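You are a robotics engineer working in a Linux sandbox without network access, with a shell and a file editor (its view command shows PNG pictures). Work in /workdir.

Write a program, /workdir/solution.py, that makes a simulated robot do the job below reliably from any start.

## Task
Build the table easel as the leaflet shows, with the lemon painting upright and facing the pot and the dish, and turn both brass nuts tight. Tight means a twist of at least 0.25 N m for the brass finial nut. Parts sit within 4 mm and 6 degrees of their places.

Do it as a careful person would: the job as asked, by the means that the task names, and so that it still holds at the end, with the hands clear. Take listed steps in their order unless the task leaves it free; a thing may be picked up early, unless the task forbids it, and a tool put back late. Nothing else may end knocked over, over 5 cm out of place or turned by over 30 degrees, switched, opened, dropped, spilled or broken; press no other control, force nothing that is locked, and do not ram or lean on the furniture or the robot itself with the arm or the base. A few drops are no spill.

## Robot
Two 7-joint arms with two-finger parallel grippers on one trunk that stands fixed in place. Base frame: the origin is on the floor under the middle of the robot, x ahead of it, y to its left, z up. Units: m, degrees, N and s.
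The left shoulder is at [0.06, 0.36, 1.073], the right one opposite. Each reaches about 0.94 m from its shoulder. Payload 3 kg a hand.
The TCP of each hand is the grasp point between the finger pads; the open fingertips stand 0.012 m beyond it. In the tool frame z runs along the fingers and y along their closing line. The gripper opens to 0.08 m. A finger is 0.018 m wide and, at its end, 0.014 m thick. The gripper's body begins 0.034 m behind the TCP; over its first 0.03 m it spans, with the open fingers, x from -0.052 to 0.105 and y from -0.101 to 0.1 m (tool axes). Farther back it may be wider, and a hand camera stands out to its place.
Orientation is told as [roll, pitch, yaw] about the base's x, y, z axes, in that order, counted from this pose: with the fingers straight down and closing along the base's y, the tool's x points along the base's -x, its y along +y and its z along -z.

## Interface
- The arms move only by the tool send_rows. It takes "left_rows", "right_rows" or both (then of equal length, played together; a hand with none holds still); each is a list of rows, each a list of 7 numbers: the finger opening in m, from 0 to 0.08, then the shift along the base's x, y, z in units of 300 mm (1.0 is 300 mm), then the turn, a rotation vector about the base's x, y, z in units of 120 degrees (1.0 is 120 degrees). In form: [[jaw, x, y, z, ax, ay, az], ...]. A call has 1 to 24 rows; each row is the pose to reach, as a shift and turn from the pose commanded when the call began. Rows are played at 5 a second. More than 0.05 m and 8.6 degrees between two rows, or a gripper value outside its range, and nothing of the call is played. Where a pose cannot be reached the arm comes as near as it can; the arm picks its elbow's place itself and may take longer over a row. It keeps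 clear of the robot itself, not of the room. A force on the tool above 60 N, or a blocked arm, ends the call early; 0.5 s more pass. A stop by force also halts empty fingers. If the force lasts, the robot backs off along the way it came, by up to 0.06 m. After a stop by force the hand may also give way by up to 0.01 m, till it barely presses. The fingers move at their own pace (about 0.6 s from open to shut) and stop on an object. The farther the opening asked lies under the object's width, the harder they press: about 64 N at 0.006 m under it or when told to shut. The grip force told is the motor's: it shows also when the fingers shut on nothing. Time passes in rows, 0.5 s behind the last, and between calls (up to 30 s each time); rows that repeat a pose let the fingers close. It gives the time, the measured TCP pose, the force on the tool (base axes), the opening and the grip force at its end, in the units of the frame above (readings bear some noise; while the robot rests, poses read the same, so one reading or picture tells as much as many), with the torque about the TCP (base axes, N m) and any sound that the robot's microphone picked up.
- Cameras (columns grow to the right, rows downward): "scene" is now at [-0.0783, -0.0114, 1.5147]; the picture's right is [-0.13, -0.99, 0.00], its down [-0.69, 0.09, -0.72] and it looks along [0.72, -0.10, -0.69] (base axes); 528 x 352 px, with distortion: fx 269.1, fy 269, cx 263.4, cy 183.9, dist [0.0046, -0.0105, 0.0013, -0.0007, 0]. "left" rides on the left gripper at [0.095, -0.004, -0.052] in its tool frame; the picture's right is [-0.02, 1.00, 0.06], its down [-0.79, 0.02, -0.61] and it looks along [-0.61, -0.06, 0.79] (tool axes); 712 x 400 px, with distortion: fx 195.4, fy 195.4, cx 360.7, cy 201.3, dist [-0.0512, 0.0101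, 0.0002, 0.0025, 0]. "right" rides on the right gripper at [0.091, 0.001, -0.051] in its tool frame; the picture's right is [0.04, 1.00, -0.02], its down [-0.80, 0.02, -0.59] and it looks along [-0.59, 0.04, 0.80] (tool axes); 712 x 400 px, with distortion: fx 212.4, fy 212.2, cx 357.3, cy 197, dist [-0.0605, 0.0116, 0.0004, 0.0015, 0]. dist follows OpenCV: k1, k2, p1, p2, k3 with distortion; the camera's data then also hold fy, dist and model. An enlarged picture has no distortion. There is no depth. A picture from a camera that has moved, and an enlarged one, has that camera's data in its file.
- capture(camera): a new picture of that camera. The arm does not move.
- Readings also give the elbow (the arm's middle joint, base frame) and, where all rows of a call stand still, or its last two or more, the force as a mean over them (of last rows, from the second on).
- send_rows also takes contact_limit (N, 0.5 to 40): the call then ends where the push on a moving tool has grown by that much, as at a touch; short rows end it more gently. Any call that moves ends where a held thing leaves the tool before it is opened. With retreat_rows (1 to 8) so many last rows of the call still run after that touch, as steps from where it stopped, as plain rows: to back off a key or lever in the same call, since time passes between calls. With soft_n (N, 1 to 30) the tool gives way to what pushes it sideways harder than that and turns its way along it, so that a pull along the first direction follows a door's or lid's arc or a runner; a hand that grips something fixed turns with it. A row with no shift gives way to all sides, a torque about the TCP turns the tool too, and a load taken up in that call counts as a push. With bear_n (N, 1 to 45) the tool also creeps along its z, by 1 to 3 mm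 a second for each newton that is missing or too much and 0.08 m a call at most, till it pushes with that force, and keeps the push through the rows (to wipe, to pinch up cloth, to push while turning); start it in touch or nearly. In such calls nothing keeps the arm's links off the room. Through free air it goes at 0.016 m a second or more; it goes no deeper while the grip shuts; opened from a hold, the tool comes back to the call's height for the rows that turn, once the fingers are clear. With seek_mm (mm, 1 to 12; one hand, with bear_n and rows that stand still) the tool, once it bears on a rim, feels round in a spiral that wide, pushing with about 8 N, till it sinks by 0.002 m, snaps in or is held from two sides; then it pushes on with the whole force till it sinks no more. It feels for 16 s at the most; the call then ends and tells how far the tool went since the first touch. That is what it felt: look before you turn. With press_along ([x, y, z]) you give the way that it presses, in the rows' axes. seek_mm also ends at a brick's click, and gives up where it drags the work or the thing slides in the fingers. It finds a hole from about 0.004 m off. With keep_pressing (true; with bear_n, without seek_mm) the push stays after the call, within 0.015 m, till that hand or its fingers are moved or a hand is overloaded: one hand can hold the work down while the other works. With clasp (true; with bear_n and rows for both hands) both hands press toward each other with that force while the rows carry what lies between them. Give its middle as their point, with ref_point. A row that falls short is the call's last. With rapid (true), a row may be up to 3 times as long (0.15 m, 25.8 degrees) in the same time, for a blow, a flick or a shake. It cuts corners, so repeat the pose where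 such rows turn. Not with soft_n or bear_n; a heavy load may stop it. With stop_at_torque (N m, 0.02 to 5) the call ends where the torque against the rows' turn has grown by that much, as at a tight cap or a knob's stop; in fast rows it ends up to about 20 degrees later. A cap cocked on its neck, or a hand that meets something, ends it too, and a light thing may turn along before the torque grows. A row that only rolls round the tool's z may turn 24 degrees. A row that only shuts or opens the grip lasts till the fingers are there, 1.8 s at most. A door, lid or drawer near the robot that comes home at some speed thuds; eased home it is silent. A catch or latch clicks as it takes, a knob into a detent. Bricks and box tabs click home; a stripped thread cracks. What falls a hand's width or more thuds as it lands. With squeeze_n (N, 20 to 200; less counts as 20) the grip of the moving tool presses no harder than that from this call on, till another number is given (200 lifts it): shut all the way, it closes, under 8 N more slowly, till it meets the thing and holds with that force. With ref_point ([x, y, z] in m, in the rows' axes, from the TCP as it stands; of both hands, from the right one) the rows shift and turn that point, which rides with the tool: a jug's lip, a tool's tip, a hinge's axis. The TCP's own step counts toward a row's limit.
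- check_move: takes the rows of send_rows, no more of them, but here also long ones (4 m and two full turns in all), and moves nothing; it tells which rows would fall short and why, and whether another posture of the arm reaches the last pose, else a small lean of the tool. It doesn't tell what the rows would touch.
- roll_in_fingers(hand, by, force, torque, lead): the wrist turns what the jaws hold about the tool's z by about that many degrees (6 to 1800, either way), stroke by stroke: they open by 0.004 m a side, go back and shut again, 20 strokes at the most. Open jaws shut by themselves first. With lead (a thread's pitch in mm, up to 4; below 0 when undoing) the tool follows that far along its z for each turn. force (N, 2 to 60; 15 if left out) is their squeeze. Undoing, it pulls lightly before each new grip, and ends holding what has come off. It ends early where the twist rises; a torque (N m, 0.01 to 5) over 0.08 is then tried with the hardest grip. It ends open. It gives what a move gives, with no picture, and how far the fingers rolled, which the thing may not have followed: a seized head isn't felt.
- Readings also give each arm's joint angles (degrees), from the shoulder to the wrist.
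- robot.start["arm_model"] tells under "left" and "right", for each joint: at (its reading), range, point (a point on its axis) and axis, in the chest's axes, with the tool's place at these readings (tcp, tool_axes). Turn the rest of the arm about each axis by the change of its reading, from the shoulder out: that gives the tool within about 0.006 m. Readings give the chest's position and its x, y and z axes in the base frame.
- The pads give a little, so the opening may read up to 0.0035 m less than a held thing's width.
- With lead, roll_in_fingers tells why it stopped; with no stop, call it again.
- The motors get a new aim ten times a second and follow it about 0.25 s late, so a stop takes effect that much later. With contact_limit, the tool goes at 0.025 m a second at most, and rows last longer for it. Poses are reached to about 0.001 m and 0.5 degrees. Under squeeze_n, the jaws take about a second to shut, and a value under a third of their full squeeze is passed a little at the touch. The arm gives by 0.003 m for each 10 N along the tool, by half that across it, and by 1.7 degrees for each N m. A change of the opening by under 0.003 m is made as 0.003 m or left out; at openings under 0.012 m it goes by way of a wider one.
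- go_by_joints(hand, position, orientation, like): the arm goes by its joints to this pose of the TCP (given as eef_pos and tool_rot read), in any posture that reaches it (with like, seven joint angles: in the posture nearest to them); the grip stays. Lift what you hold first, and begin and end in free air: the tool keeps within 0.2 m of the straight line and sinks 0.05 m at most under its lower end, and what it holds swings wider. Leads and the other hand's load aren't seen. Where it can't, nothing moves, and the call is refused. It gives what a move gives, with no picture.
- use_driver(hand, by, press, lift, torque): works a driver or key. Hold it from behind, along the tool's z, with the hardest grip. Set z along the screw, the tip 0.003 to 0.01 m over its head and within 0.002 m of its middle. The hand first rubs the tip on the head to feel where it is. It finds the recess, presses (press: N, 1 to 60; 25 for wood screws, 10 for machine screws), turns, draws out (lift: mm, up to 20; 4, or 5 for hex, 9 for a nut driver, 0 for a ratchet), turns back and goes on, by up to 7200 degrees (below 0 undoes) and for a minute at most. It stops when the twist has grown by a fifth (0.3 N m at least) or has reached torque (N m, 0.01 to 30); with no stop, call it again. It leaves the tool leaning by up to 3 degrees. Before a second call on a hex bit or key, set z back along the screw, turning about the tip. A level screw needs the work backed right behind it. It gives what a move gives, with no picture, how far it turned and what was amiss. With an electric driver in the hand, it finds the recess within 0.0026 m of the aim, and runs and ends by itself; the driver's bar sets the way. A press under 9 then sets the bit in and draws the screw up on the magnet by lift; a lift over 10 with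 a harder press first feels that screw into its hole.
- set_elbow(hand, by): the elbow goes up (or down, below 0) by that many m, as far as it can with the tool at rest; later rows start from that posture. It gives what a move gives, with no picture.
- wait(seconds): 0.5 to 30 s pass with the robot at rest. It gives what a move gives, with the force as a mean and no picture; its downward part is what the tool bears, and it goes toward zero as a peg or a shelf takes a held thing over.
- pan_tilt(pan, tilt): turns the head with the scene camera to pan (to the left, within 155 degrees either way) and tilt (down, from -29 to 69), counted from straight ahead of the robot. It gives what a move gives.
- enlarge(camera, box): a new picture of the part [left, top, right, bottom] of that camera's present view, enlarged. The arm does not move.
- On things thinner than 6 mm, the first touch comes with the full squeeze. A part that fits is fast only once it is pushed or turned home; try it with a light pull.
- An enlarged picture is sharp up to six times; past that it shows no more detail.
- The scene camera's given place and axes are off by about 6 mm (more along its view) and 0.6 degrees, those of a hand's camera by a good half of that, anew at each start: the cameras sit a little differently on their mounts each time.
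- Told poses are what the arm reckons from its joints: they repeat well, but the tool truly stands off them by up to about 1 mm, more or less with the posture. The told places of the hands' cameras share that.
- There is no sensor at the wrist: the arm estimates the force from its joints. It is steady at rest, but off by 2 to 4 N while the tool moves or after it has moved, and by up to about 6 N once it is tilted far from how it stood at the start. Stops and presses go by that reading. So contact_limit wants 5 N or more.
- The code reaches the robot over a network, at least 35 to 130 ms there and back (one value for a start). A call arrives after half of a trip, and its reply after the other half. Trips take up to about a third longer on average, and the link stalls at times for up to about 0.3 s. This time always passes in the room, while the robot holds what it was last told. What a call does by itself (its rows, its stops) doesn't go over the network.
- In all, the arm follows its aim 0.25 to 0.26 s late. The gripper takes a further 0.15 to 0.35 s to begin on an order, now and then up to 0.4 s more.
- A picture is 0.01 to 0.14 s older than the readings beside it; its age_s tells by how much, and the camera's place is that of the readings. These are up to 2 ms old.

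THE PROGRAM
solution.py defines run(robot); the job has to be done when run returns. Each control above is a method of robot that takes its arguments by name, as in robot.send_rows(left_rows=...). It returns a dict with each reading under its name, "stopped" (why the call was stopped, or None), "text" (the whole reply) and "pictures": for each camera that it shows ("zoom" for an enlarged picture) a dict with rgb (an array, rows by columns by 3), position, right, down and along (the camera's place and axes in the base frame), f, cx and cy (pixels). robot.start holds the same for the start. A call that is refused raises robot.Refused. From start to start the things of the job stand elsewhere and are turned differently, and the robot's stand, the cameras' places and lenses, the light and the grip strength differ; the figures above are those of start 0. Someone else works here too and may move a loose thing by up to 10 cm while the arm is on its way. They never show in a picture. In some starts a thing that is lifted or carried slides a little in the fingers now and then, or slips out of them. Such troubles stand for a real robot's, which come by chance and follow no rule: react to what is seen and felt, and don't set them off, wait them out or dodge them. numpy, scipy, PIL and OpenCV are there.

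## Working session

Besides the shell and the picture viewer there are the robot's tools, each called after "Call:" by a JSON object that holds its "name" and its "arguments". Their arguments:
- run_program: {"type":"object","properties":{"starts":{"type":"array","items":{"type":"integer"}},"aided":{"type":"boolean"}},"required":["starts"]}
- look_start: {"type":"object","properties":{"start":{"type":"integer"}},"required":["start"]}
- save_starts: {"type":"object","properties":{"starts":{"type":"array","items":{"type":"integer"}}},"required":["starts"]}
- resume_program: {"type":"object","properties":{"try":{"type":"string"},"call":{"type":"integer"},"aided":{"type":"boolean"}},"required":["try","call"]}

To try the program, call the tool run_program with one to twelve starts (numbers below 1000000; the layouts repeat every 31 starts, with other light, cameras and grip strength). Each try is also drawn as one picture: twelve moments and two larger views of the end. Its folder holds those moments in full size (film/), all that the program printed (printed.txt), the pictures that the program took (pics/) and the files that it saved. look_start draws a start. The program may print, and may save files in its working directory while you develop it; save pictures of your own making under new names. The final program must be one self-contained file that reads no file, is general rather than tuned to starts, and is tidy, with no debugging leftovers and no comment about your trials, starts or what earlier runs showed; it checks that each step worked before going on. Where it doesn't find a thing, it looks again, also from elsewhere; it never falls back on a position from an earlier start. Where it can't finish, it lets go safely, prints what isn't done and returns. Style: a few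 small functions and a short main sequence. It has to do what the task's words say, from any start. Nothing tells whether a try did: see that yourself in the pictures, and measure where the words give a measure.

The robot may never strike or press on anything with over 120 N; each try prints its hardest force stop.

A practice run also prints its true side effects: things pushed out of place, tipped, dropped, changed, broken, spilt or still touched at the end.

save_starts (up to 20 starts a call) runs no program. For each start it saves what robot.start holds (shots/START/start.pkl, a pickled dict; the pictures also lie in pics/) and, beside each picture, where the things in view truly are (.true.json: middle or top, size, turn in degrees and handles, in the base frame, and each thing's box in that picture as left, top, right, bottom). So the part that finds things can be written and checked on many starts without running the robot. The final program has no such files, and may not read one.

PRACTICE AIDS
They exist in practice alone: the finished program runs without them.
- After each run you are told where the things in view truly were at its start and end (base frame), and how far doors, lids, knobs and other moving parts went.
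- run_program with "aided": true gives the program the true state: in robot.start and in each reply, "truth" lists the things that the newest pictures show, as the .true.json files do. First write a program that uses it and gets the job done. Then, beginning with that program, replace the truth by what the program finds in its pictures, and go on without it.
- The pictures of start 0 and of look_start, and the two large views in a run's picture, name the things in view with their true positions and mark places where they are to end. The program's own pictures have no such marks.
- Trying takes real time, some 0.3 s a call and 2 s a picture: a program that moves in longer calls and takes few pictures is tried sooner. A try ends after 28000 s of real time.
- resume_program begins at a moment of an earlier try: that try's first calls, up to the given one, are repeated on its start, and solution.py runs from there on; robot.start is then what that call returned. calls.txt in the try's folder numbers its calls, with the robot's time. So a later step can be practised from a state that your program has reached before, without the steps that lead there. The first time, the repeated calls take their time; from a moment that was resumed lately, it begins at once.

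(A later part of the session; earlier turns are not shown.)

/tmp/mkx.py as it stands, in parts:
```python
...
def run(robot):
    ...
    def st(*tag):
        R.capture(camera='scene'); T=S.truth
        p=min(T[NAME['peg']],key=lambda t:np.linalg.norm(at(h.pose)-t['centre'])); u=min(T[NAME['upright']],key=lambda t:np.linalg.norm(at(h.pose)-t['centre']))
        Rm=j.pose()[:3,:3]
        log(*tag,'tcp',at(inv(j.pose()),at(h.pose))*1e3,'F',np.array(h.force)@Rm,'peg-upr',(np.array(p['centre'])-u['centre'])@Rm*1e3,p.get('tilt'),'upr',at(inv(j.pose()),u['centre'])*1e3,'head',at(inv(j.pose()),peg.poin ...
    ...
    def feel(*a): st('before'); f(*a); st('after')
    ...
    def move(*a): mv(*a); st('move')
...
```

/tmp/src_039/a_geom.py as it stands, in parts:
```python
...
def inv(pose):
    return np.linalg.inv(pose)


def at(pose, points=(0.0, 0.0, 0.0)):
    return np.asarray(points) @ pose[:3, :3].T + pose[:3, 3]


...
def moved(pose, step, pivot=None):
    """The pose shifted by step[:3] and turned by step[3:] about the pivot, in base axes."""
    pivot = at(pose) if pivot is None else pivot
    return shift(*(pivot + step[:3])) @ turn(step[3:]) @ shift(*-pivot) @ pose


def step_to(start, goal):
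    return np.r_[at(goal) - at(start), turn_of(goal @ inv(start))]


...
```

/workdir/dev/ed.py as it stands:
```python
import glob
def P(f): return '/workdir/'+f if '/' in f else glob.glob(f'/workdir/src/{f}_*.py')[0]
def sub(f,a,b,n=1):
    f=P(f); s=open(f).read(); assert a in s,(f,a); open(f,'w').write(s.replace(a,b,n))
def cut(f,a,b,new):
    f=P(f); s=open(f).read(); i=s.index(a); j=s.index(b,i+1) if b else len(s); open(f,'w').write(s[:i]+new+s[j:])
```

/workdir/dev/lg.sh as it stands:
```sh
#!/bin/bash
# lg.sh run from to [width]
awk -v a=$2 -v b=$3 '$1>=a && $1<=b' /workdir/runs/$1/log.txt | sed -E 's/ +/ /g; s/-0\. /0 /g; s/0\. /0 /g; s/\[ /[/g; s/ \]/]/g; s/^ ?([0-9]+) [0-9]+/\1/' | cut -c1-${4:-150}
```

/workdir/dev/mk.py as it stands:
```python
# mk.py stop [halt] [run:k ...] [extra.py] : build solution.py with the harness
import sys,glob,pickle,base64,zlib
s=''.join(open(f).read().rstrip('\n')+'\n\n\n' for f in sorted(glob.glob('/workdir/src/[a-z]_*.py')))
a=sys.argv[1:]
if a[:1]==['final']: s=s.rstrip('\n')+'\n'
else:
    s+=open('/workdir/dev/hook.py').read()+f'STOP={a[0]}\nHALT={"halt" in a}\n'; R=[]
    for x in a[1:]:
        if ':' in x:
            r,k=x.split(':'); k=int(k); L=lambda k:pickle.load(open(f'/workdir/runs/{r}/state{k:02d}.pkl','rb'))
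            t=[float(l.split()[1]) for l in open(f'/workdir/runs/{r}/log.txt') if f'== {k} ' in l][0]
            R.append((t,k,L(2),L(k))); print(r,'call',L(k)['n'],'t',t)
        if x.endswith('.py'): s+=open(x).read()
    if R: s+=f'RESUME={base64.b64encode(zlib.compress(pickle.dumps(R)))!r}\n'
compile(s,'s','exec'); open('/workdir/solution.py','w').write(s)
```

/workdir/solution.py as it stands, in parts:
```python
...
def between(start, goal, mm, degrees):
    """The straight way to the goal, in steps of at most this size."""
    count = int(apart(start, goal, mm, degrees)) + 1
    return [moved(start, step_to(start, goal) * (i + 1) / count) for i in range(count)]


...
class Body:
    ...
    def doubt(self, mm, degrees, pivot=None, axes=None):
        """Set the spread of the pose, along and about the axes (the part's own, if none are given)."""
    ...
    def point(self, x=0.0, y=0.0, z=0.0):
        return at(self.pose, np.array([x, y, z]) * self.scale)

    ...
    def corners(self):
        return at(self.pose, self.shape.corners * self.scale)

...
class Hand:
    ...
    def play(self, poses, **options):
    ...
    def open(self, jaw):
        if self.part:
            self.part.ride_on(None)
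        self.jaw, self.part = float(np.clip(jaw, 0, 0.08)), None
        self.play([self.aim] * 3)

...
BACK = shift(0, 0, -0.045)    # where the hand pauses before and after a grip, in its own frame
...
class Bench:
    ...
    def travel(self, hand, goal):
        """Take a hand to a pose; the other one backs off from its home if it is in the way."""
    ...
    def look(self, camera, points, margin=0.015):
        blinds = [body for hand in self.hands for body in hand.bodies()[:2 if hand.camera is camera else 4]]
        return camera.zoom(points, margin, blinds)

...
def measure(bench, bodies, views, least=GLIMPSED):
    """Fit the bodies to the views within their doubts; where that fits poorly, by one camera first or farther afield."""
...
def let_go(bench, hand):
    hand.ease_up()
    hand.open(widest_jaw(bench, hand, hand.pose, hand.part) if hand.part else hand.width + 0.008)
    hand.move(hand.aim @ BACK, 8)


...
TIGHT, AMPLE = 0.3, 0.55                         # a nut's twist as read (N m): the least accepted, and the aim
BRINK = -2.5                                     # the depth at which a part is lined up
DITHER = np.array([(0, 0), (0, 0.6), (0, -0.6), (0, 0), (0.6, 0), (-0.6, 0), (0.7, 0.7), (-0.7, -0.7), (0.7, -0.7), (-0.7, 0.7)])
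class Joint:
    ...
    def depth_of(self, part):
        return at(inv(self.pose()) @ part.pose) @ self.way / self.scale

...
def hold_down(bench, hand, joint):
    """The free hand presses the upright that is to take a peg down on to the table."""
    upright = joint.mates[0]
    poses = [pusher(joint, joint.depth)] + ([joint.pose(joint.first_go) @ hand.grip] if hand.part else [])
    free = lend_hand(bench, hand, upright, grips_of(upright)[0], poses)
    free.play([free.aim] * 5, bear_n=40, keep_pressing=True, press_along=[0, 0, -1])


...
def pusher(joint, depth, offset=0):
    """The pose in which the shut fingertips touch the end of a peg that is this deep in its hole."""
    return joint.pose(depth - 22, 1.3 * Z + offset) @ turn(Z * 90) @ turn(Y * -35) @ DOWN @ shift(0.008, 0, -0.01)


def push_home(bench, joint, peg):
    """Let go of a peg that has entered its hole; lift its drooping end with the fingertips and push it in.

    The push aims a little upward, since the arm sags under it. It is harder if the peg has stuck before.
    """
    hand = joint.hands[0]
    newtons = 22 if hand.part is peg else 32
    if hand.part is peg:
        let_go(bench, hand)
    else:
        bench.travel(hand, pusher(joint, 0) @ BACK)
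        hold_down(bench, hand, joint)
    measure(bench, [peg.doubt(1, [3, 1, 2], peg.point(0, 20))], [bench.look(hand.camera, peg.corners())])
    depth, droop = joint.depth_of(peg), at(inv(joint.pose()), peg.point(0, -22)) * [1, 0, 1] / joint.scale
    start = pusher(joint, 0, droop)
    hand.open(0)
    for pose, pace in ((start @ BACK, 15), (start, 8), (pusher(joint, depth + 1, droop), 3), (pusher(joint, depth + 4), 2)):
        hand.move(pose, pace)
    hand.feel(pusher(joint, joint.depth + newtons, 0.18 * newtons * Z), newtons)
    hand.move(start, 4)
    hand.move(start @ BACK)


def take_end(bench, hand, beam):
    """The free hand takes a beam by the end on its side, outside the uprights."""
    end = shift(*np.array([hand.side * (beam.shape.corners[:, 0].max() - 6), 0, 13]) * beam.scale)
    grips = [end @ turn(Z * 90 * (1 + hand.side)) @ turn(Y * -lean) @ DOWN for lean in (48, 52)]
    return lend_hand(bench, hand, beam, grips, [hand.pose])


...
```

```bash
cd /workdir; cat dev/xlib.py; cat /tmp/mkx.py; cat dev/hook.py; sed -n '575,580p;630,634p' runs/054_start236/calls.txt | cut -c1-300
```

```text
def mid(robot,blob):
    m=pickle.loads(zlib.decompress(base64.b64decode(blob))); B=Bench(robot)
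    B.things=[Body(k,p,s) for k,p,s,*_ in m['things']+m['bodies']]; B.scale=B.the('base').scale; B.level=B.the('base').corners()[:,2].min()
    for _,n,mt,_ in m['views']: B.hands[n=='right'].camera.mount=mt
    return B
def show(h,tag=''):
    l=S.last;n=h.name; log(tag,at(h.pose)*1000,'F',l[n+'_ft_force'],'T',l[n+'_torque'],'w',l[n+'_width'])
def tr(B,*kinds):
    B.hands[0].robot.capture(camera='left')
    for k in kinds: log('   truth',k,[(t['centre'],t['yaw'],t.get('tilt')) for t in S.truth.get(NAME[k],[])])
import pickle,zlib,base64,sys
m=pickle.load(open(f'/workdir/runs/{sys.argv[1]}.pkl','rb')); m.pop('truth')
blob=base64.b64encode(zlib.compress(pickle.dumps(m)))
print(f'''
def run(robot):
    R=Proxy(robot); B=mid(R,{blob!r}); base=B.the('base'); S.bench=B
    for b in B.things:
        if b.kind=='upright': B.fitted['upright',int(np.sign(base.local(b.point())[0]))]=b
    j=Joint(B,'peg',{sys.argv[2]}); h=j.hands[0]; h.other.jaw=0
    for c in (h.camera,h.other.camera): c.spread=np.diag(np.repeat([0.3*MM,0.2],3))
    peg=min((b for b in B.things if b.kind=='peg'),key=lambda b:np.linalg.norm(b.point()-at(h.pose)))
    peg.pose=h.pose@inv(np.array({[p.tolist() for p in m['hands']]})[B.hands.index(h)])@peg.pose
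    h.part=peg; h.span=h.width; peg.ride_on(h)
    def st(*tag):
        R.capture(camera='scene'); T=S.truth
        p=min(T[NAME['peg']],key=lambda t:np.linalg.norm(at(h.pose)-t['centre'])); u=min(T[NAME['upright']],key=lambda t:np.linalg.norm(at(h.pose)-t['centre']))
        Rm=j.pose()[:3,:3]
        log(*tag,'tcp',at(inv(j.pose()),at(h.pose))*1e3,'F',np.array(h.force)@Rm,'peg-upr',(np.array(p['centre'])-u['centre'])@Rm*1e3,p.get('tilt'),'upr',at(inv(j.pose()),u['centre'])*1e3,'head',at(inv(j.pose()),peg.point(0,-22))*1e3)
    f=h.feel
    def feel(*a): st('before'); f(*a); st('after')
    h.feel=feel; mv=h.move
    def move(*a): mv(*a); st('move')
    h.move=move
    push_home(B,j,peg)
''')
# ---- dev harness
import pickle,time,sys,base64,traceback,zlib
np.set_printoptions(precision=1,suppress=True,linewidth=200)
LOG=open('log.txt','w',buffering=1)
ARM=open('arm.pkl','wb')
class S: tag=0; elb=0; n=0; t=0; last={}; truth={}; k=0; pic=0; bench=None; t0=time.time()
def log(*a): print(f'{S.n:4d} {S.t:5.0f}',*a,file=LOG)
NAME={'base':'easel base','upright':'easel upright','brace':'easel brace','peg':'ledge peg','ledge':'easel ledge','painting':'lemon painting','clamp':'dark clamp bar','rail':'easel head rail','pot':'blue water pot','dish':'white paint dish','nut':'brass finial nut'}
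K6=np.array([1e3,1e3,1e3,1,1,1])
def extra(o): return [l for l in o['text'].split('\n') if l.strip() and not l.startswith(('left_','right_','time','chest','head','stops so','left joints','right joints','taken','hardest press'))and 'as much as was asked' not in l and 'times; it has' not in l]
class Proxy:
    def __init__(s,r): s.r=r; s.start=r.start; s.Refused=r.Refused
    def __getattr__(s,n):
        f=getattr(s.r,n)
        def g(**k):
            try: o=f(**k)
            except s.Refused as e: log('!! REFUSED',n,str(e)[:200]); raise
            S.n+=1; S.t=o.get('time',S.t); S.last={**s.r.start,**S.last,**o}
            N={}; S.elb=max(S.elb,S.last['left_elbow'][1])
            if n in('send_rows','go_by_joints'): pickle.dump((S.n,{k:v for k,v in o.items() if k.startswith(('left','right','text'))}),ARM); ARM.flush()
            for t in o.get('truth') or []: N.setdefault(t['name'],[]).append(t)
            if n in('enlarge','capture'): S.truth.update(N)
            if n not in('enlarge','capture','pan_tilt') and extra(o): log('   >',n,' | '.join(extra(o))[:400].replace('; the commanded pose is now the measured one',''))
            return o
        return g
def draw(view,bodies,others=()):
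    im=np.clip(view.rgb[:,:,::-1],0,255).astype(np.uint8).copy()
    for j,b in enumerate(bodies):
        for p in b.outline(view,[*bodies,*others])[1]: cv2.circle(im,tuple(np.rint(p*8).astype(int)),6,[(0,255,0),(255,0,255),(255,255,0),(0,0,255)][j%4],-1,cv2.LINE_AA,3)
    return im if view.camera.name=='scene' else im[::-1,::-1]
def vs_truth(b):
    T=S.truth.get(NAME.get(b.kind))
    if not T: return ''
    t=min(T,key=lambda t:np.linalg.norm(b.middle()-t['centre'])); return f"T{(b.middle()-t['centre'])*1e3}t{t.get('tilt')}"
def state(B):
    T=B.things
    return dict(things=[(b.kind,b.pose,b.scale,T.index(b.carrier) if b.carrier in T else None) for b in T],fitted={k:T.index(b) for k,b in B.fitted.items()},missing=list(B.missing),level=B.level,scale=B.scale,mounts=[c.mount for c in (B.head,B.hands[0].camera,B.hands[1].camera)],n=S.n)
def restore(B,s):
    B.things=[Body(k,p,sc) for k,p,sc,_ in s['things']]
    for b,t in zip(B.things,s['things']):
        if t[3] is not None: b.ride_on(B.things[t[3]])
    B.fitted={k:B.things[i] for k,i in s['fitted'].items()}; B.missing=s['missing']; B.level=s['level']; B.scale=s['scale']
    for c,m in zip((B.head,B.hands[0].camera,B.hands[1].camera),s['mounts']): c.mount=m
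def wrapf(name,owner=None):
    def deco(w):
        f=getattr(owner,name) if owner else globals()[name]
        g=lambda *a,**k:w(f,*a,**k); g.__name__=name
        setattr(owner,name,g) if owner else globals().__setitem__(name,g)
    return deco
@wrapf('zoom',Camera)
def _(f,*a):
    v=f(*a); v.n=S.n; S.pic+=1; return v
@wrapf('measure')
def _(f,B,bodies,views,*a,**k):
    before=[b.pose for b in bodies]
    tag=f'm{S.n:04d}'+'b'*(S.tag==S.n); S.tag=S.n
    pickle.dump(dict(riders=[b.carrier is B.things[0] for b in B.things if b not in bodies],truth=S.truth,hands=[h.pose for h in B.hands],things=[(b.kind,b.pose,b.scale) for b in B.things if b not in bodies],bodies=[(b.kind,b.pose,b.scale,b.pivot,b.spread) for b in bodies],views=[(v.n,v.camera.name,v.camera.mount,[(b.kind,b.pose) for b in v.blinds]) for v in views]),open(tag+'.pkl','wb'))
    try: return f(B,bodies,views,*a,**k)
    finally:
        log('  meas',*[f'| {b.kind[:3]} {step_to(p,b.pose)*K6} a'+','.join(f'{agreement(b,[v],B.things)*100:.0f}' for v in views)+vs_truth(b) for b,p in zip(bodies,before)])
        ims=[cv2.resize(draw(v,bodies,B.things),(712,400)) for v in views]; ims+=[ims[0]*0]*(len(ims)%2)*(len(ims)>1)
        cv2.imwrite(tag+'.jpg',np.vstack([np.hstack(ims[i:i+2]) for i in range(0,len(ims),2)]),[1,85])
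@wrapf('feel',Hand)
def _(f,h,goal,*a,**k):
    r=f(h,goal,*a,**k); log('  feel',h.name,r,'short',step_to(h.pose,goal)[:3]*1e3,'F',h.force); return r
@wrapf('shut_on',Hand)
def _(f,h,part,w):
    try: return f(h,part,w)
    finally: log(' grip',h.name,part.kind,f'{h.width*1e3:.1f}/{w*1e3:.1f}',part.local(at(h.pose)),coordinates(h,h.pose)[3:],S.last[h.name+'_grasp_force'])
@wrapf('advance')
def _(f,h,j,d,*a):
    e=step_to(np.eye(4),inv(j.pose())@h.part.pose)*K6; r=f(h,j,d,*a); log(' advance',j.kind,'from',e,'to',d,f'got {r:.1f}'); return r
@wrapf('line_up')
def _(f,h,j,o):
    E=[]; fo=h.follow
    def follow(*a,**k): fo(*a,**k); E.append((step_to(np.eye(4),inv(j.pose(BRINK,o))@h.part.pose)*K6)[[0,2 if j.kind=='peg' else 1,5]])
    h.follow=follow
    try: f(h,j,o)
    finally: del h.follow; log('  line',*E)
@wrapf('tighten')
def _(f,h,n,y):
    r=f(h,n,y); h.camera.zoom(at(h.pose),.03,()); T=S.truth.get(NAME['nut']); t=T and min(T,key=lambda t:np.linalg.norm(at(h.pose)-t['centre']))
    log(' TIGHT',round(r,2),round(y-coordinates(h,h.pose)[3]),t and t['yaw']); return r
@wrapf('seat_camera',Hand)
def _(f,h): f(h); log(' seat',h.name,step_to(np.eye(4),h.camera.mount)*K6)
@wrapf('review')
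def _(f,B):
    n=S.pic; old=list(B.things); f(B)
    if S.pic-n>6: log(' review took',S.pic-n,'new',[(b.kind,b.point()*1e3,round(tilt_of(b.pose))) for b in B.things if b not in old],'missing',B.missing)
for _n in ('put_aside','unhem','make_room','pull_rack','free_hands','park'):
    @wrapf(_n)
    def _(f,B,*a,**k): log(' '+f.__name__,*[getattr(x,'kind','') for x in a[:1]]); return f(B,*a,**k)
RESUME=None
@wrapf('attempt')
def _(f,B,step,*a):
    S.k+=1; S.bench=B
    if RESUME:
        _,k,s1,sk=min(pickle.loads(zlib.decompress(base64.b64decode(RESUME))),key=lambda r:abs(r[0]-B.hands[0].robot.start['time']))
        if S.k==1: restore(B,s1); pickle.dump(s1,open('state02.pkl','wb')); S.n+=sk['n']
        if S.k<k: return
        if S.k==k: restore(B,sk)
    if S.k>STOP: raise SystemExit
    pickle.dump(state(B),open(f'state{S.k:02d}.pkl','wb'))
    log(f'== {S.k}',step.__name__,*[x for x in a if isinstance(x,(str,int))],f'real {time.time()-S.t0:.0f} cpu {time.process_time():.0f}')
    r=f(B,step,*a)
    if step.__name__=='survey': log(' scale',B.scale*1e3,'level',B.level,B.missing,*[f'{b.kind[:3]}{vs_truth(b)}' for b in B.things])
    return r
HALT=False
def _init(s,m):
    Exception.__init__(s,m); log('!! TROUBLE',m,[f.name for f in traceback.extract_stack() if f.name not in('_','<lambda>','_init','trouble')][-4:])
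    if HALT and 'should be' not in m: raise SystemExit
@wrapf('sight')
def _(f,B,part,j,*a):
    r=f(B,part,j,*a)
    if part.carrier not in B.hands: log(' SITS',part.kind,step_to(np.eye(4),inv(j.pose(j.depth))@part.pose)*K6)
    return r
Trouble.__init__=_init
STOP=99
@wrapf('run')
def _(f,robot):
    try: f(Proxy(robot))
    except SystemExit: pass
    except Exception: log('!! CRASH',traceback.format_exc())
    log('END',f'elb {S.elb} real {time.time()-S.t0:.0f} cpu {time.process_time():.0f}')
575 862.7 s send_rows
576 863.9 s send_rows
577 865.1 s send_rows
578 867.6 s send_rows
579 868.8 s send_rows
580 870.0 s send_rows
630 938.4 s send_rows
631 939.6 s send_rows
632 940.9 s send_rows
633 943.9 s send_rows
634 945.3 s send_rows
```

View /workdir/runs/054_start236/m0720.jpg

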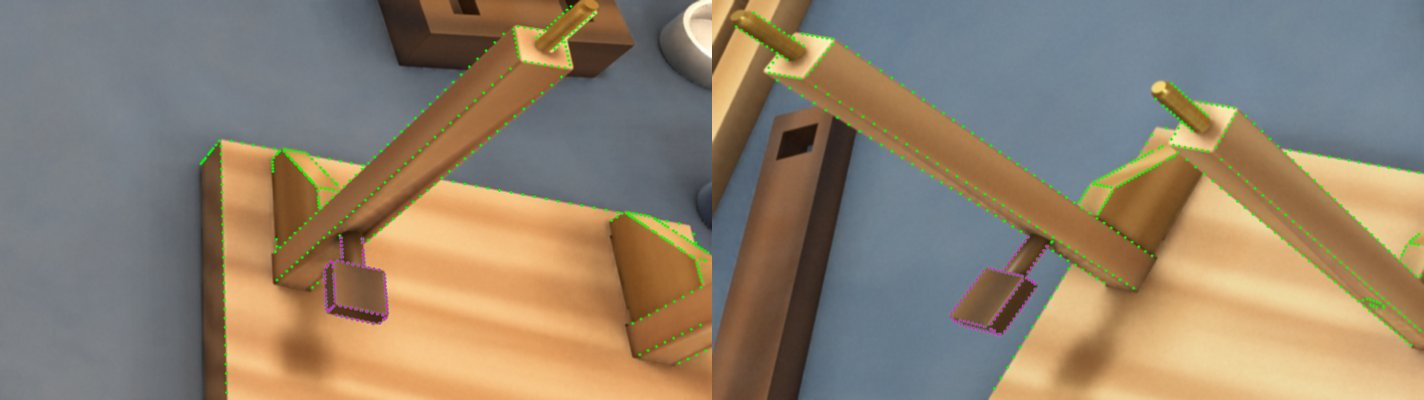

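```bash
cd /workdir/dev; cat > /tmp/mkx2.py <<'EOF'
import subprocess,sys
s=subprocess.run(['python','/tmp/mkx.py',*sys.argv[1:3]],capture_output=True,text=True).stdout
s=s.replace("def feel(*a): st('before'); f(*a); st('after')","""def feel(goal,n):
        st('before')
        for pose in between(h.aim,goal,1.5,2):
            r=h.play([pose]*3); st('step',r)
            if r or (np.array(h.force)@j.pose()[:3,1])<-48: break""")
print(s)
EOF
python mk.py 99; (cat xlib.py; python /tmp/mkx2.py 054_start236/m0565b -1) >> ../solution.py
```

```text
(no output)
```

Call:
{"name": "resume_program", "arguments": {"try": "054_start236", "call": 569, "aided": true}}

```text
start 236: the program ran to its end; ended at 904 s after 72 calls; force stops 1, the hardest at 68 N; side effects: easel post is still touched; picture: runs/055_start236/film.png
truly, at the start (base frame, m): easel base middle [0.769, 0.075, 0.744], turned -67.0 degrees; easel upright middle [0.897, -0.098, 0.841], turned 84.0 degrees; easel brace middle [0.842, -0.092, 0.775], turned -96.0 degrees; ledge peg middle [0.611, -0.235, 0.736], turned -39.0 degrees; easel upright middle [0.892, -0.151, 0.841], turned 84.0 degrees; easel brace middle [0.836, -0.145, 0.775], turned -96.0 degrees; ledge peg middle [0.696, -0.112, 0.736], turned -80.0 degrees; easel ledge middle [0.795, 0.304, 0.739], turned 4.0 degrees; lemon painting middle [0.611, 0.389, 0.778], turned -62.0 degrees; dark clamp bar middle [0.695, 0.221, 0.739], turned 14.0 degrees; easel head rail middle [0.782, 0.418, 0.738], turned 37.0 degrees; blue water pot middle [0.718, -0.194, 0.751], turned 4.0 degrees; white paint dish middle [0.814, -0.228, 0.74], turned 15.0 degrees; brass finial nut middle [0.651, -0.18, 0.738], turned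 -110.0 degrees; brass finial nut middle [0.586, 0.02, 0.738], turned -137.0 degrees; slotted block middle [0.611, 0.389, 0.741], turned -62.0 degrees
truly, at the end (base frame, m): easel base middle [0.64, -0.022, 0.744], turned -105.0 degrees; easel upright middle [0.644, -0.098, 0.841], turned -105.0 degrees; easel brace middle [0.677, -0.107, 0.771], turned -105.0 degrees; ledge peg middle [0.667, 0.045, 0.806], turned -103.0 degrees; easel upright middle [0.684, 0.041, 0.841], turned -105.0 degrees; easel brace middle [0.715, 0.032, 0.771], turned -105.0 degrees; ledge peg middle [0.618, -0.341, 0.736], turned -60.0 degrees; easel ledge middle [0.795, 0.304, 0.739], turned 4.0 degrees; lemon painting middle [0.611, 0.389, 0.778], turned -62.0 degrees; dark clamp bar middle [0.695, 0.221, 0.739], turned 14.0 degrees; easel head rail middle [0.782, 0.418, 0.738], turned 37.0 degrees; blue water pot middle [0.718, -0.194, 0.751], turned 4.0 degrees; white paint dish middle [0.814, -0.228, 0.74], turned 15.0 degrees; brass finial nut middle [0.681, -0.28, 0.738], turned -113.0 degrees; brass finial nut middle [0.58, 0.139, 0.738], turned -105.0 degrees; parts block middle [0.862, -0.121, 0.746], turned -96.0 degrees
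```

```bash
cd /workdir; dev/lg.sh 055_start236 0 999 170 | sed 's/ head.*//'
```

```text
7 move tcp [-3.5 -33.2 50.3] F [-2.2 3.2 -1.3] peg-upr [-0.4 -26. -33.] 4 upr [-0.3 35.1 33.9]
8 meas | peg [-2.7 -0.1 -0.8 -0.1 3.1 -2.2] a100T[-1. 0.4 0.6]t4
11 move tcp [-2. -60.1 45.6] F [-2.4 4.7 0.7] peg-upr [-0.4 -26. -33.] 4 upr [-0.3 35.1 33.9]
13 move tcp [-2.4 -34. 8.2] F [-0.9 -1.3 1.3] peg-upr [-0.4 -26. -33.] 4 upr [-0.3 35.1 33.9]
15 move tcp [-3.1 -28.6 8.1] F [-0.4 -5. -0.4] peg-upr [-0.4 -26. -33.] 4 upr [-0.3 35.1 33.9]
17 move tcp [-2.9 -28.3 5.9] F [-1.1 -8.6 0.2] peg-upr [-0.4 -26. -33.] 4 upr [-0.3 35.1 33.9]
18 before tcp [-2.9 -28.3 5.9] F [-1.1 -8.6 0.2] peg-upr [-0.4 -26. -33.] 4 upr [-0.3 35.1 33.9]
20 step None tcp [-3.4 -28.3 6.3] F [-0.7 -11.8 -0.2] peg-upr [-0.4 -26. -33.] 4 upr [-0.3 35.1 33.9]
22 step None tcp [-4.2 -28.1 6.] F [-0.3 -13.3 -0.7] peg-upr [-0.4 -26. -33.] 4 upr [-0.3 35.1 33.9]
24 step None tcp [-4. -28. 5.9] F [-0.1 -15.6 -0.1] peg-upr [-0.4 -26. -33.] 4 upr [-0.3 35.1 33.9]
26 step None tcp [-4.7 -27.8 6.8] F [0 -17.6 0.2] peg-upr [-0.4 -26. -33.] 4 upr [-0.3 35.1 33.9]
28 step None tcp [-5.1 -27.7 6.6] F [-0.4 -20.6 0.7] peg-upr [-0.4 -26. -33.] 4 upr [-0.3 35.1 33.9]
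30 step None tcp [-5.8 -27.7 7.4] F [-0.2 -22.8 0.2] peg-upr [-0.4 -26. -33.] 4 upr [-0.3 35.1 33.9]
32 step None tcp [-5.7 -27.5 7.4] F [-0.4 -25.2 0.4] peg-upr [-0.7 -25. -33.] 4 upr [-0.3 35.1 33.9]
34 step None tcp [-6.5 -26.6 7.8] F [-1. -27.6 1.4] peg-upr [-0.7 -25. -33.] 5 upr [-0.3 35.1 33.9]
36 step None tcp [-6.8 -26. 8.6] F [-1.4 -28.5 2.1] peg-upr [-1.9 -24.3 -33.] 6 upr [0.7 35.3 33.9]
38 step None tcp [-7.8 -25.1 8.4] F [-2.3 -30.7 2.9] peg-upr [-2.1 -23.3 -33.] 6 upr [0.7 35.3 33.9]
40 step None tcp [-8.4 -24.5 9.4] F [-2.2 -32.5 3.8] peg-upr [-2.1 -23.3 -32.] 7 upr [0.7 35.3 33.9]
42 step None tcp [-8.9 -24.2 9.9] F [-2. -34.9 4.2] peg-upr [-1.9 -24.3 -32.] 7 upr [0.5 36.3 33.9]
44 step None tcp [-9.8 -24. 10.5] F [-2.7 -35.9 4.2] peg-upr [-1.9 -24.3 -32.] 7 upr [0.5 36.3 33.9]
46 step None tcp [-9.8 -23.8 10.3] F [-2.5 -38.9 4.4] peg-upr [-2.1 -23.3 -32.] 7 upr [0.5 36.3 33.9]
48 step None tcp [-10.4 -23.2 11.2] F [-2.6 -40.2 5.] peg-upr [-2.1 -23.3 -32.] 7 upr [0.5 36.3 33.9]
50 step None tcp [-11. -22.8 11.2] F [-2.7 -42.6 5.2] peg-upr [-2.1 -23.3 -32.] 7 upr [0.5 36.3 33.9]
52 step None tcp [-11.5 -22.5 11.3] F [-2.5 -44.2 5.6] peg-upr [-2.1 -23.3 -32.] 8 upr [0.5 36.3 33.9]
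54 step None tcp [-5.6 -8.8 13.3] F [-0.5 -22.7 7.5] peg-upr [-0.5 -17.7 -35.] 2 upr [0.5 36.3 33.9]
56 step None tcp [-5.6 -8. 13.7] F [0.3 -23.2 9.3] peg-upr [-0.5 -17.7 -35.] 2 upr [0.5 36.3 33.9]
58 step None tcp [-5.8 -7.1 14.2] F [-0.1 -24.2 9.7] peg-upr [-0.5 -17.7 -35.] 2 upr [0.5 36.3 33.9]
60 step None tcp [-5.8 -6. 14.9] F [0 -24.2 9.6] peg-upr [-0.5 -17.7 -35.] 2 upr [0.5 36.3 33.9]
62 step None tcp [-6.1 -5.4 15.1] F [0.8 -26. 10.9] peg-upr [-0.8 -16.7 -35.] 2 upr [0.5 36.3 33.9]
64 step None tcp [-6.2 -4.6 15.8] F [0.2 -27.6 11.2] peg-upr [-0.5 -17.7 -35.] 2 upr [0.2 37.3 33.9]
66 step None tcp [-6.4 -3. 16.7] F [1. -28.8 12.1] peg-upr [-0.5 -17.7 -35.] 2 upr [0.2 37.3 33.9]
67 > send_rows stopped in row 1 (right hand): the force on the tool passed its limit at 68 N (the readings are from after the stop)
68 step stopped in row 1 (right hand): the force on the tool passed its limit at 68 N (the readings are from after the stop); the commanded pose is now the measured one t
70 move tcp [-0.5 -32.9 6.7] F [-1.1 3.2 1.9] peg-upr [0.5 -17.5 -35.] 1 upr [-0.8 37. 33.9]
72 move tcp [-0.7 -59.3 43.5] F [-1. 1.5 -0.4] peg-upr [0.5 -17.5 -35.] 1 upr [-0.8 37. 33.9]
```

```bash
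cd /workdir/dev; cp -r ../src /tmp/src_bak2; cat > /tmp/e.py <<'EOF'
from ed import *
cut('j','def push_home(','def take_end(','''def press_in(hand, joint):
    """Push a peg step by step till it is home, steering the fingertips back into its line as the arm gives."""
    way, slack = joint.pose()[:3, 1], np.array(hand.force)
    for _ in range(25):
        depth = (at(hand.pose) - at(pusher(joint, 0))) @ way / joint.scale
        if depth > joint.depth + 2 or (slack - hand.force) @ way > PUSH:
            return
        hand.follow([moved(hand.aim, step_to(hand.pose, pusher(joint, depth + 3)))] * 2)


def push_home(bench, joint, peg):
    """Let go of a peg that has entered its hole, set the fingertips against its drooping end, and push it in."""
    hand = joint.hands[0]
    if hand.part is peg:
        let_go(bench, hand)
    else:
        bench.travel(hand, pusher(joint, 0) @ BACK)
        hold_down(bench, hand, joint)
    measure(bench, [peg.doubt(1, [3, 1, 2], peg.point(0, 20))], [bench.look(hand.camera, peg.corners())])
    droop = at(inv(joint.pose()), peg.point(0, -22)) * [1, 0, 1] / joint.scale
    start = pusher(joint, 0, droop)
    hand.open(0)
    for pose, pace in ((start @ BACK, 15), (start, 8), (pusher(joint, joint.depth_of(peg), droop), 3)):
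        hand.move(pose, pace)
    press_in(hand, joint)
    hand.move(start, 4)
    hand.move(start @ BACK)


''')
sub('j',"BRINK = -2.5 ","PUSH = 42                                        # on a peg (N), at most\nBRINK = -2.5 ")
EOF
python /tmp/e.py 2>&1 || PYTHONPATH=. python /tmp/e.py
cat > /tmp/mkx2.py <<'EOF'
import subprocess,sys
s=subprocess.run(['python','/tmp/mkx.py',*sys.argv[1:3]],capture_output=True,text=True).stdout
i=s.index("    f=h.feel"); j=s.index("    push_home(B")
print(s[:i]+"""    fo=h.follow
    def follow(*a): fo(*a); st('')
    h.follow=follow
"""+s[j:])
EOF
python mk.py 99; (cat xlib.py; python /tmp/mkx2.py 054_start236/m0565b -1) >> ../solution.py; grep -n "def moved" -A8 ../src/a_geom.py;  grep -n "def step_to" -A5 ../src/a_geom.py
```

```text
Traceback (most recent call last):
  File "/tmp/e.py", line 1, in <module>
    from ed import *
ModuleNotFoundError: No module named 'ed'
66:def moved(pose, step, pivot=None):
67-    """The pose shifted by step[:3] and turned by step[3:] about the pivot, in base axes."""
68-    pivot = at(pose) if pivot is None else pivot
69-    return shift(*(pivot + step[:3])) @ turn(step[3:]) @ shift(*-pivot) @ pose
70-
71-
72-def step_to(start, goal):
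73-    return np.r_[at(goal) - at(start), turn_of(goal @ inv(start))]
74-
72:def step_to(start, goal):
73-    return np.r_[at(goal) - at(start), turn_of(goal @ inv(start))]
74-
75-
76-def apart(a, b, mm, degrees):
77-    """How many times this distance or this angle two poses differ by."""
```

Call:
{"name": "resume_program", "arguments": {"try": "054_start236", "call": 569, "aided": true}}

```text
start 236: the program ran to its end; ended at 888 s after 51 calls; force stops 0; side effects: easel post is still touched; picture: runs/056_start236/film.png
truly, at the start (base frame, m): easel base middle [0.769, 0.075, 0.744], turned -67.0 degrees; easel upright middle [0.897, -0.098, 0.841], turned 84.0 degrees; easel brace middle [0.842, -0.092, 0.775], turned -96.0 degrees; ledge peg middle [0.611, -0.235, 0.736], turned -39.0 degrees; easel upright middle [0.892, -0.151, 0.841], turned 84.0 degrees; easel brace middle [0.836, -0.145, 0.775], turned -96.0 degrees; ledge peg middle [0.696, -0.112, 0.736], turned -80.0 degrees; easel ledge middle [0.795, 0.304, 0.739], turned 4.0 degrees; lemon painting middle [0.611, 0.389, 0.778], turned -62.0 degrees; dark clamp bar middle [0.695, 0.221, 0.739], turned 14.0 degrees; easel head rail middle [0.782, 0.418, 0.738], turned 37.0 degrees; blue water pot middle [0.718, -0.194, 0.751], turned 4.0 degrees; white paint dish middle [0.814, -0.228, 0.74], turned 15.0 degrees; brass finial nut middle [0.651, -0.18, 0.738], turned -110.0 degrees; brass finial nut middle [0.586, 0.02, 0.738], turned -137.0 degrees; slotted block middle [0.611, 0.389, 0.741], turned -62.0 degrees
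truly, at the end (base frame, m): easel base middle [0.644, -0.021, 0.744], turned -107.0 degrees; easel upright middle [0.646, -0.097, 0.841], turned -107.0 degrees; easel brace middle [0.68, -0.107, 0.771], turned -107.0 degrees; ledge peg middle [0.682, 0.042, 0.806], turned -105.0 degrees; easel upright middle [0.687, 0.04, 0.841], turned -105.0 degrees; easel brace middle [0.721, 0.031, 0.771], turned -107.0 degrees; ledge peg middle [0.618, -0.341, 0.736], turned -60.0 degrees; easel ledge middle [0.795, 0.304, 0.739], turned 4.0 degrees; lemon painting middle [0.611, 0.389, 0.778], turned -62.0 degrees; dark clamp bar middle [0.695, 0.221, 0.739], turned 14.0 degrees; easel head rail middle [0.782, 0.418, 0.738], turned 37.0 degrees; blue water pot middle [0.718, -0.194, 0.751], turned 4.0 degrees; white paint dish middle [0.814, -0.228, 0.74], turned 15.0 degrees; brass finial nut middle [0.681, -0.28, 0.738], turned -113.0 degrees; brass finial nut middle [0.58, 0.139, 0.738], turned -105.0 degrees; parts block middle [0.862, -0.121, 0.746], turned -96.0 degrees
```

```bash
cd /workdir; dev/lg.sh 056_start236 0 999 170 | sed 's/ head.*//'
```

```text
7 tcp [-3.6 -33. 50.3] F [-1.9 3. -1.2] peg-upr [-0.4 -26. -33.] 4 upr [-0.3 35.1 33.9]
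8 meas | peg [-2.8 -0.1 -0.8 -0.2 3.2 -2.2] a98T[-1.1 0.4 0.7]t4
11 tcp [-2.8 -59.6 45.6] F [-2.2 4.3 0.9] peg-upr [-0.4 -26. -33.] 4 upr [-0.3 35.1 33.9]
13 tcp [-1.4 -34. 7.6] F [-1.4 -1.3 1.2] peg-upr [-0.4 -26. -33.] 4 upr [-0.3 35.1 33.9]
15 tcp [-2.6 -28.9 8.2] F [-1.2 -3.2 -1.] peg-upr [-0.4 -26. -33.] 4 upr [-0.3 35.1 33.9]
17 tcp [-0.7 -28.5 5.2] F [-1.6 -6.8 -0.7] peg-upr [-0.4 -26. -33.] 4 upr [-0.3 35.1 33.9]
19 tcp [-1.7 -28.3 4.4] F [-0.9 -11.8 -0.6] peg-upr [-0.4 -26. -33.] 4 upr [-0.3 35.1 33.9]
21 tcp [-1.2 -28.1 4.9] F [-1. -15.9 -0.3] peg-upr [-0.4 -26. -33.] 4 upr [-0.3 35.1 33.9]
23 tcp [-0.5 -27.7 4.8] F [-1.1 -20.9 -0.4] peg-upr [0.6 -25.7 -34.] 3 upr [-0.3 35.1 33.9]
25 tcp [-1.3 -27.4 3.9] F [-0.5 -25.2 -0.3] peg-upr [0.6 -25.7 -34.] 3 upr [-0.3 35.1 33.9]
27 tcp [-0.6 -26.4 5.2] F [-1.1 -29.1 1.1] peg-upr [0 -23.8 -34.] 3 upr [-0.3 35.1 33.9]
29 tcp [-0.1 -23.7 5.2] F [-1.7 -31. 1.6] peg-upr [0.5 -21.6 -34.] 3 upr [-0.3 35.1 33.9]
31 tcp [0.5 -20.9 4.8] F [-1.2 -32.4 0.3] peg-upr [0.7 -18.4 -34.] 3 upr [-0.3 35.1 33.9]
33 tcp [-0.3 -18.5 5.] F [-1.9 -32.2 0.5] peg-upr [0.2 -16.5 -34.] 3 upr [-0.3 35.1 33.9]
35 tcp [-0.1 -15.7 4.1] F [-1.6 -32.5 -0.3] peg-upr [0.4 -13.3 -34.] 3 upr [-0.3 35.1 33.9]
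37 tcp [-0.9 -12.6 5.8] F [-1.8 -31.7 0.8] peg-upr [-0.1 -11.4 -34.] 4 upr [-0.5 36.1 33.9]
39 tcp [1. -9.8 3.6] F [-1. -31.2 1.5] peg-upr [0.1 -8.2 -34.] 3 upr [-0.5 36.1 33.9]
41 tcp [-0.5 -7.5 5.9] F [0.4 -34.2 0.3] peg-upr [0.6 -6.1 -34.] 3 upr [-0.5 36.1 33.9]
43 tcp [-0.6 -7.4 3.8] F [0.6 -38.7 1.6] peg-upr [0.6 -6.1 -34.] 3 upr [-0.5 36.1 33.9]
45 tcp [-1.5 -7.1 5.] F [0.9 -44.8 1.4] peg-upr [-0.4 -6.3 -34.] 3 upr [0.5 36.3 33.9]
47 tcp [1.1 -1.7 4.2] F [0 -39.7 1.2] peg-upr [-0.7 -5.3 -35.] 3 upr [-0.8 41.2 33.9]
49 tcp [-2. -33.9 7.7] F [-0.2 3.1 -1.2] peg-upr [-0.7 -5.3 -35.] 3 upr [-0.6 40.2 33.9]
51 tcp [-1.9 -59.6 44.8] F [-0.2 4. -2.4] peg-upr [-0.7 -5.3 -35.] 3 upr [-0.6 40.2 33.9]
```

```bash
cd /workdir/dev; cat > /tmp/e.py <<'EOF'
from ed import *
cut('j','def press_in(','def push_home(','''def press_in(hand, joint):
    """Push a peg step by step till it stops at its shoulder, steering the fingertips back into line as the arm gives."""
    way, depth = joint.pose()[:3, 1], 0
    for _ in range(25):
        before, depth = depth, (at(hand.pose) - at(pusher(joint, 0))) @ way / joint.scale
        if joint.depth - 1.5 < depth < before + 0.7 or depth > joint.depth + 3 or -way @ hand.force > PUSH:
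            return
        hand.follow([moved(hand.aim, step_to(hand.pose, pusher(joint, depth + 3)))] * 2)


''')
sub('j',"PUSH = 42","PUSH = 48")
EOF
PYTHONPATH=. python /tmp/e.py; ls ../runs/054_start220/m05[45]*b.pkl ../runs/054_start220/m076*b.pkl; python mk.py 99; (cat xlib.py; python /tmp/mkx2.py 054_start220/m0765b 1) >> ../solution.py
```

```text
../runs/054_start220/m0545b.pkl
../runs/054_start220/m0547b.pkl
../runs/054_start220/m0765b.pkl
```

Call:
{"name": "resume_program", "arguments": {"try": "054_start220", "call": 769, "aided": true}}

```text
start 220: the program ran to its end; ended at 1235 s after 43 calls; force stops 0; side effects: easel post is still touched; picture: runs/057_start220/film.png
truly, at the start (base frame, m): easel base middle [0.726, 0.083, 0.757], turned -75.0 degrees; easel upright middle [0.877, -0.062, 0.851], turned 109.0 degrees; easel brace middle [0.826, -0.079, 0.787], turned -71.0 degrees; ledge peg middle [0.638, -0.279, 0.749], turned -32.0 degrees; easel upright middle [0.894, -0.111, 0.851], turned 109.0 degrees; easel brace middle [0.843, -0.128, 0.787], turned -71.0 degrees; ledge peg middle [0.595, 0.024, 0.749], turned 143.0 degrees; easel ledge middle [0.762, 0.444, 0.753], turned 175.0 degrees; lemon painting middle [0.579, 0.29, 0.79], turned 127.0 degrees; dark clamp bar middle [0.751, 0.239, 0.752], turned -157.0 degrees; easel head rail middle [0.762, 0.319, 0.751], turned 4.0 degrees; blue water pot middle [0.742, -0.155, 0.764], turned 12.0 degrees; white paint dish middle [0.721, -0.238, 0.753], turned -31.0 degrees; brass finial nut middle [0.72, -0.106, 0.751], turned -117.0 degrees; brass finial nut middle [0.603, -0.152, 0.751], turned -69.0 degrees; slotted block middle [0.579, 0.29, 0.754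], turned -53.0 degrees
truly, at the end (base frame, m): easel base middle [0.666, -0.027, 0.757], turned -101.0 degrees; easel upright middle [0.701, 0.037, 0.851], turned -101.0 degrees; easel brace middle [0.708, -0.106, 0.783], turned -101.0 degrees; ledge peg middle [0.667, -0.098, 0.818], turned -101.0 degrees; easel upright middle [0.674, -0.099, 0.851], turned -102.0 degrees; easel brace middle [0.734, 0.031, 0.783], turned -101.0 degrees; ledge peg middle [0.689, 0.04, 0.818], turned -102.0 degrees; easel ledge middle [0.762, 0.444, 0.753], turned 175.0 degrees; dark clamp bar middle [0.751, 0.239, 0.752], turned -157.0 degrees; easel head rail middle [0.762, 0.319, 0.751], turned 4.0 degrees; blue water pot middle [0.743, -0.156, 0.764], turned 11.0 degrees; white paint dish middle [0.721, -0.238, 0.753], turned -31.0 degrees; brass finial nut middle [0.54, 0.101, 0.751], turned -43.0 degrees; brass finial nut middle [0.581, -0.239, 0.751], turned -81.0 degrees; parts block middle [0.856, -0.096, 0.759], turned -71.0 degrees; slotted block middle [0.579, 0.29, 0.754], turned -53.0 degrees
```

```bash
cd /workdir; dev/lg.sh 057_start220 0 999 170 | sed 's/ head.*//'; dev/lg.sh 054_start246 290 410 170
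```

```text
7 tcp [3.9 -36.5 44.] F [0 1.3 -1.2] peg-upr [1.1 -25.3 -34.] 4 upr [-0.3 36.7 32.8]
8 meas | peg [0 0 0.1 -1.1 -3.3 0] a84T[-0.5 0 0.1]t4
11 tcp [4.6 -59.9 38.8] F [0 0.4 -0.9] peg-upr [1.1 -25.3 -34.] 4 upr [-0.3 36.7 32.8]
13 tcp [4.6 -33.6 2.2] F [0.1 0.2 -0.8] peg-upr [1.1 -25.3 -34.] 4 upr [-0.3 36.7 32.8]
15 tcp [4.9 -25.7 1.5] F [-0.3 -3.9 -0.8] peg-upr [2.1 -25.1 -34.] 5 upr [-0.3 36.7 32.8]
17 tcp [1.2 -25.3 4.3] F [1.2 -9.8 -2.7] peg-upr [1.3 -26.3 -34.] 4 upr [-0.5 37.7 32.8]
19 tcp [0.4 -25. 4.2] F [1.4 -15.6 -3.] peg-upr [1.3 -26.3 -34.] 4 upr [-0.5 37.7 32.8]
21 tcp [1.4 -23.6 5.1] F [1.2 -21.1 -1.8] peg-upr [1.1 -25.3 -33.] 3 upr [-0.5 37.7 32.8]
23 tcp [0.4 -22.8 3.8] F [-0.2 -25.8 -1.9] peg-upr [0.9 -24.3 -33.] 3 upr [-0.5 37.7 32.8]
25 tcp [0 -21.4 4.9] F [0.5 -29.8 -1.6] peg-upr [-0.5 -22.6 -33.] 3 upr [0.4 37.9 32.8]
27 tcp [0 -17.8 5.6] F [0.2 -27.9 -1.1] peg-upr [0.5 -22.4 -33.] 3 upr [-0.2 40.8 32.8]
29 tcp [0.7 -17. 3.8] F [1.5 -30.5 -2.1] peg-upr [0.3 -21.4 -34.] 3 upr [-0.2 40.8 32.8]
31 tcp [-0.5 -13.7 4.7] F [1.1 -31.5 -2.] peg-upr [0.7 -18.2 -33.] 2 upr [-0.2 40.8 32.8]
33 tcp [0.3 -10.8 5.] F [1.3 -31.3 -1.6] peg-upr [0.1 -15.3 -33.] 2 upr [-0.2 40.8 32.8]
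35 tcp [-0.5 -7.6 4.1] F [0.5 -30.9 -0.9] peg-upr [-0.5 -12.4 -33.] 2 upr [0.8 41. 32.8]
37 tcp [-0.2 -5.9 4.9] F [0.1 -31.6 -1.5] peg-upr [-0.9 -10.4 -33.] 2 upr [0.8 41. 32.8]
39 tcp [1.8 -3.1 5.6] F [-0.1 -32.3 0] peg-upr [-0.5 -7.3 -33.] 3 upr [0.8 41. 32.8]
41 tcp [4.6 -34. 1.6] F [-0.1 0.6 -1.5] peg-upr [0.4 -7.1 -33.] 3 upr [0 39.9 32.8]
43 tcp [4.1 -59.9 38.6] F [0.8 1.6 -1.3] peg-upr [0.4 -7.1 -33.] 3 upr [0 39.9 32.8]
298 put_aside brace
303 meas | bra [0 1. 0 0 0 1.7] a90T[-0.2 0 -0.1]t0
305 feel right False short [0.3 0.1 0.5] F [-1.5, 0.5, -0.3]
306 grip right brace 11.6/11.6 [0 -12.4 32.6] [45.7 28.5 -28.2 0] 58.9
317 meas | bra [0.3 0.3 -0.3 -0.4 0.6 0.2] a87,0T[0.3 0.4 0.7]t0
320 feel right True short [-0.2 -0.6 -15.3] F [-1.7, 0.7, 2.2]
340 meas | bra [-0.5 -0.3 0 0 0 0.2] a97T[-0.3 0.3 0.2]t0
342 feel left False short [-0.1 -0.1 0.2] F [1.5, -1.4, 0.5]
343 grip left brace 11.5/11.6 [0 8.1 17.9] [-179.7 -0.1 25. 0] 59.2
345 !! TROUBLE left hand: there is no clear way ['attempt', 'fit', 'set_in', 'travel']
345 free_hands
345 park 
357 meas | bra [1. -1.4 0 -0.9 0.2 -0.4] a92,95T[0.1 0.2 0.2]t1
360 feel left True short [-0.5 0.2 -15.] F [-0.9, -2.8, 0.8]
376 meas | bra [-1.2 0.4 0 0 0 -0.2] a95T[0.4 0.3 0.2]t0
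378 feel left False short [0.1 -0.1 0.3] F [-0.8, -1.1, -0.4]
379 grip left brace 11.6/11.6 [0 8.2 17.8] [-60.1 -21.9 -12.8 0] 59.2
381 !! TROUBLE left hand: there is no clear way ['attempt', 'fit', 'set_in', 'travel']
381 free_hands
381 park 
385 meas | bra [0.7 -1.5 0.4 0 0 0.2] a98,96T[-0.1 -0.8 -0.4]t0
388 feel left True short [-0.4 -0.2 -15.4] F [-1.5, -1.7, 0.1]
403 meas | bra [-0.2 1.8 0 0 0 0.1] a97T[0.2 0 0.2]t0
405 feel left False short [0.3 -0.5 0] F [-0.5, -2.6, -1.2]
406 grip left brace 11.6/11.6 [0 8.6 18.] [-60 -22. -12.8 0] 58.8
408 !! TROUBLE left hand: there is no clear way ['attempt', 'fit', 'set_in', 'travel']
408 free_hands
408 park 
```

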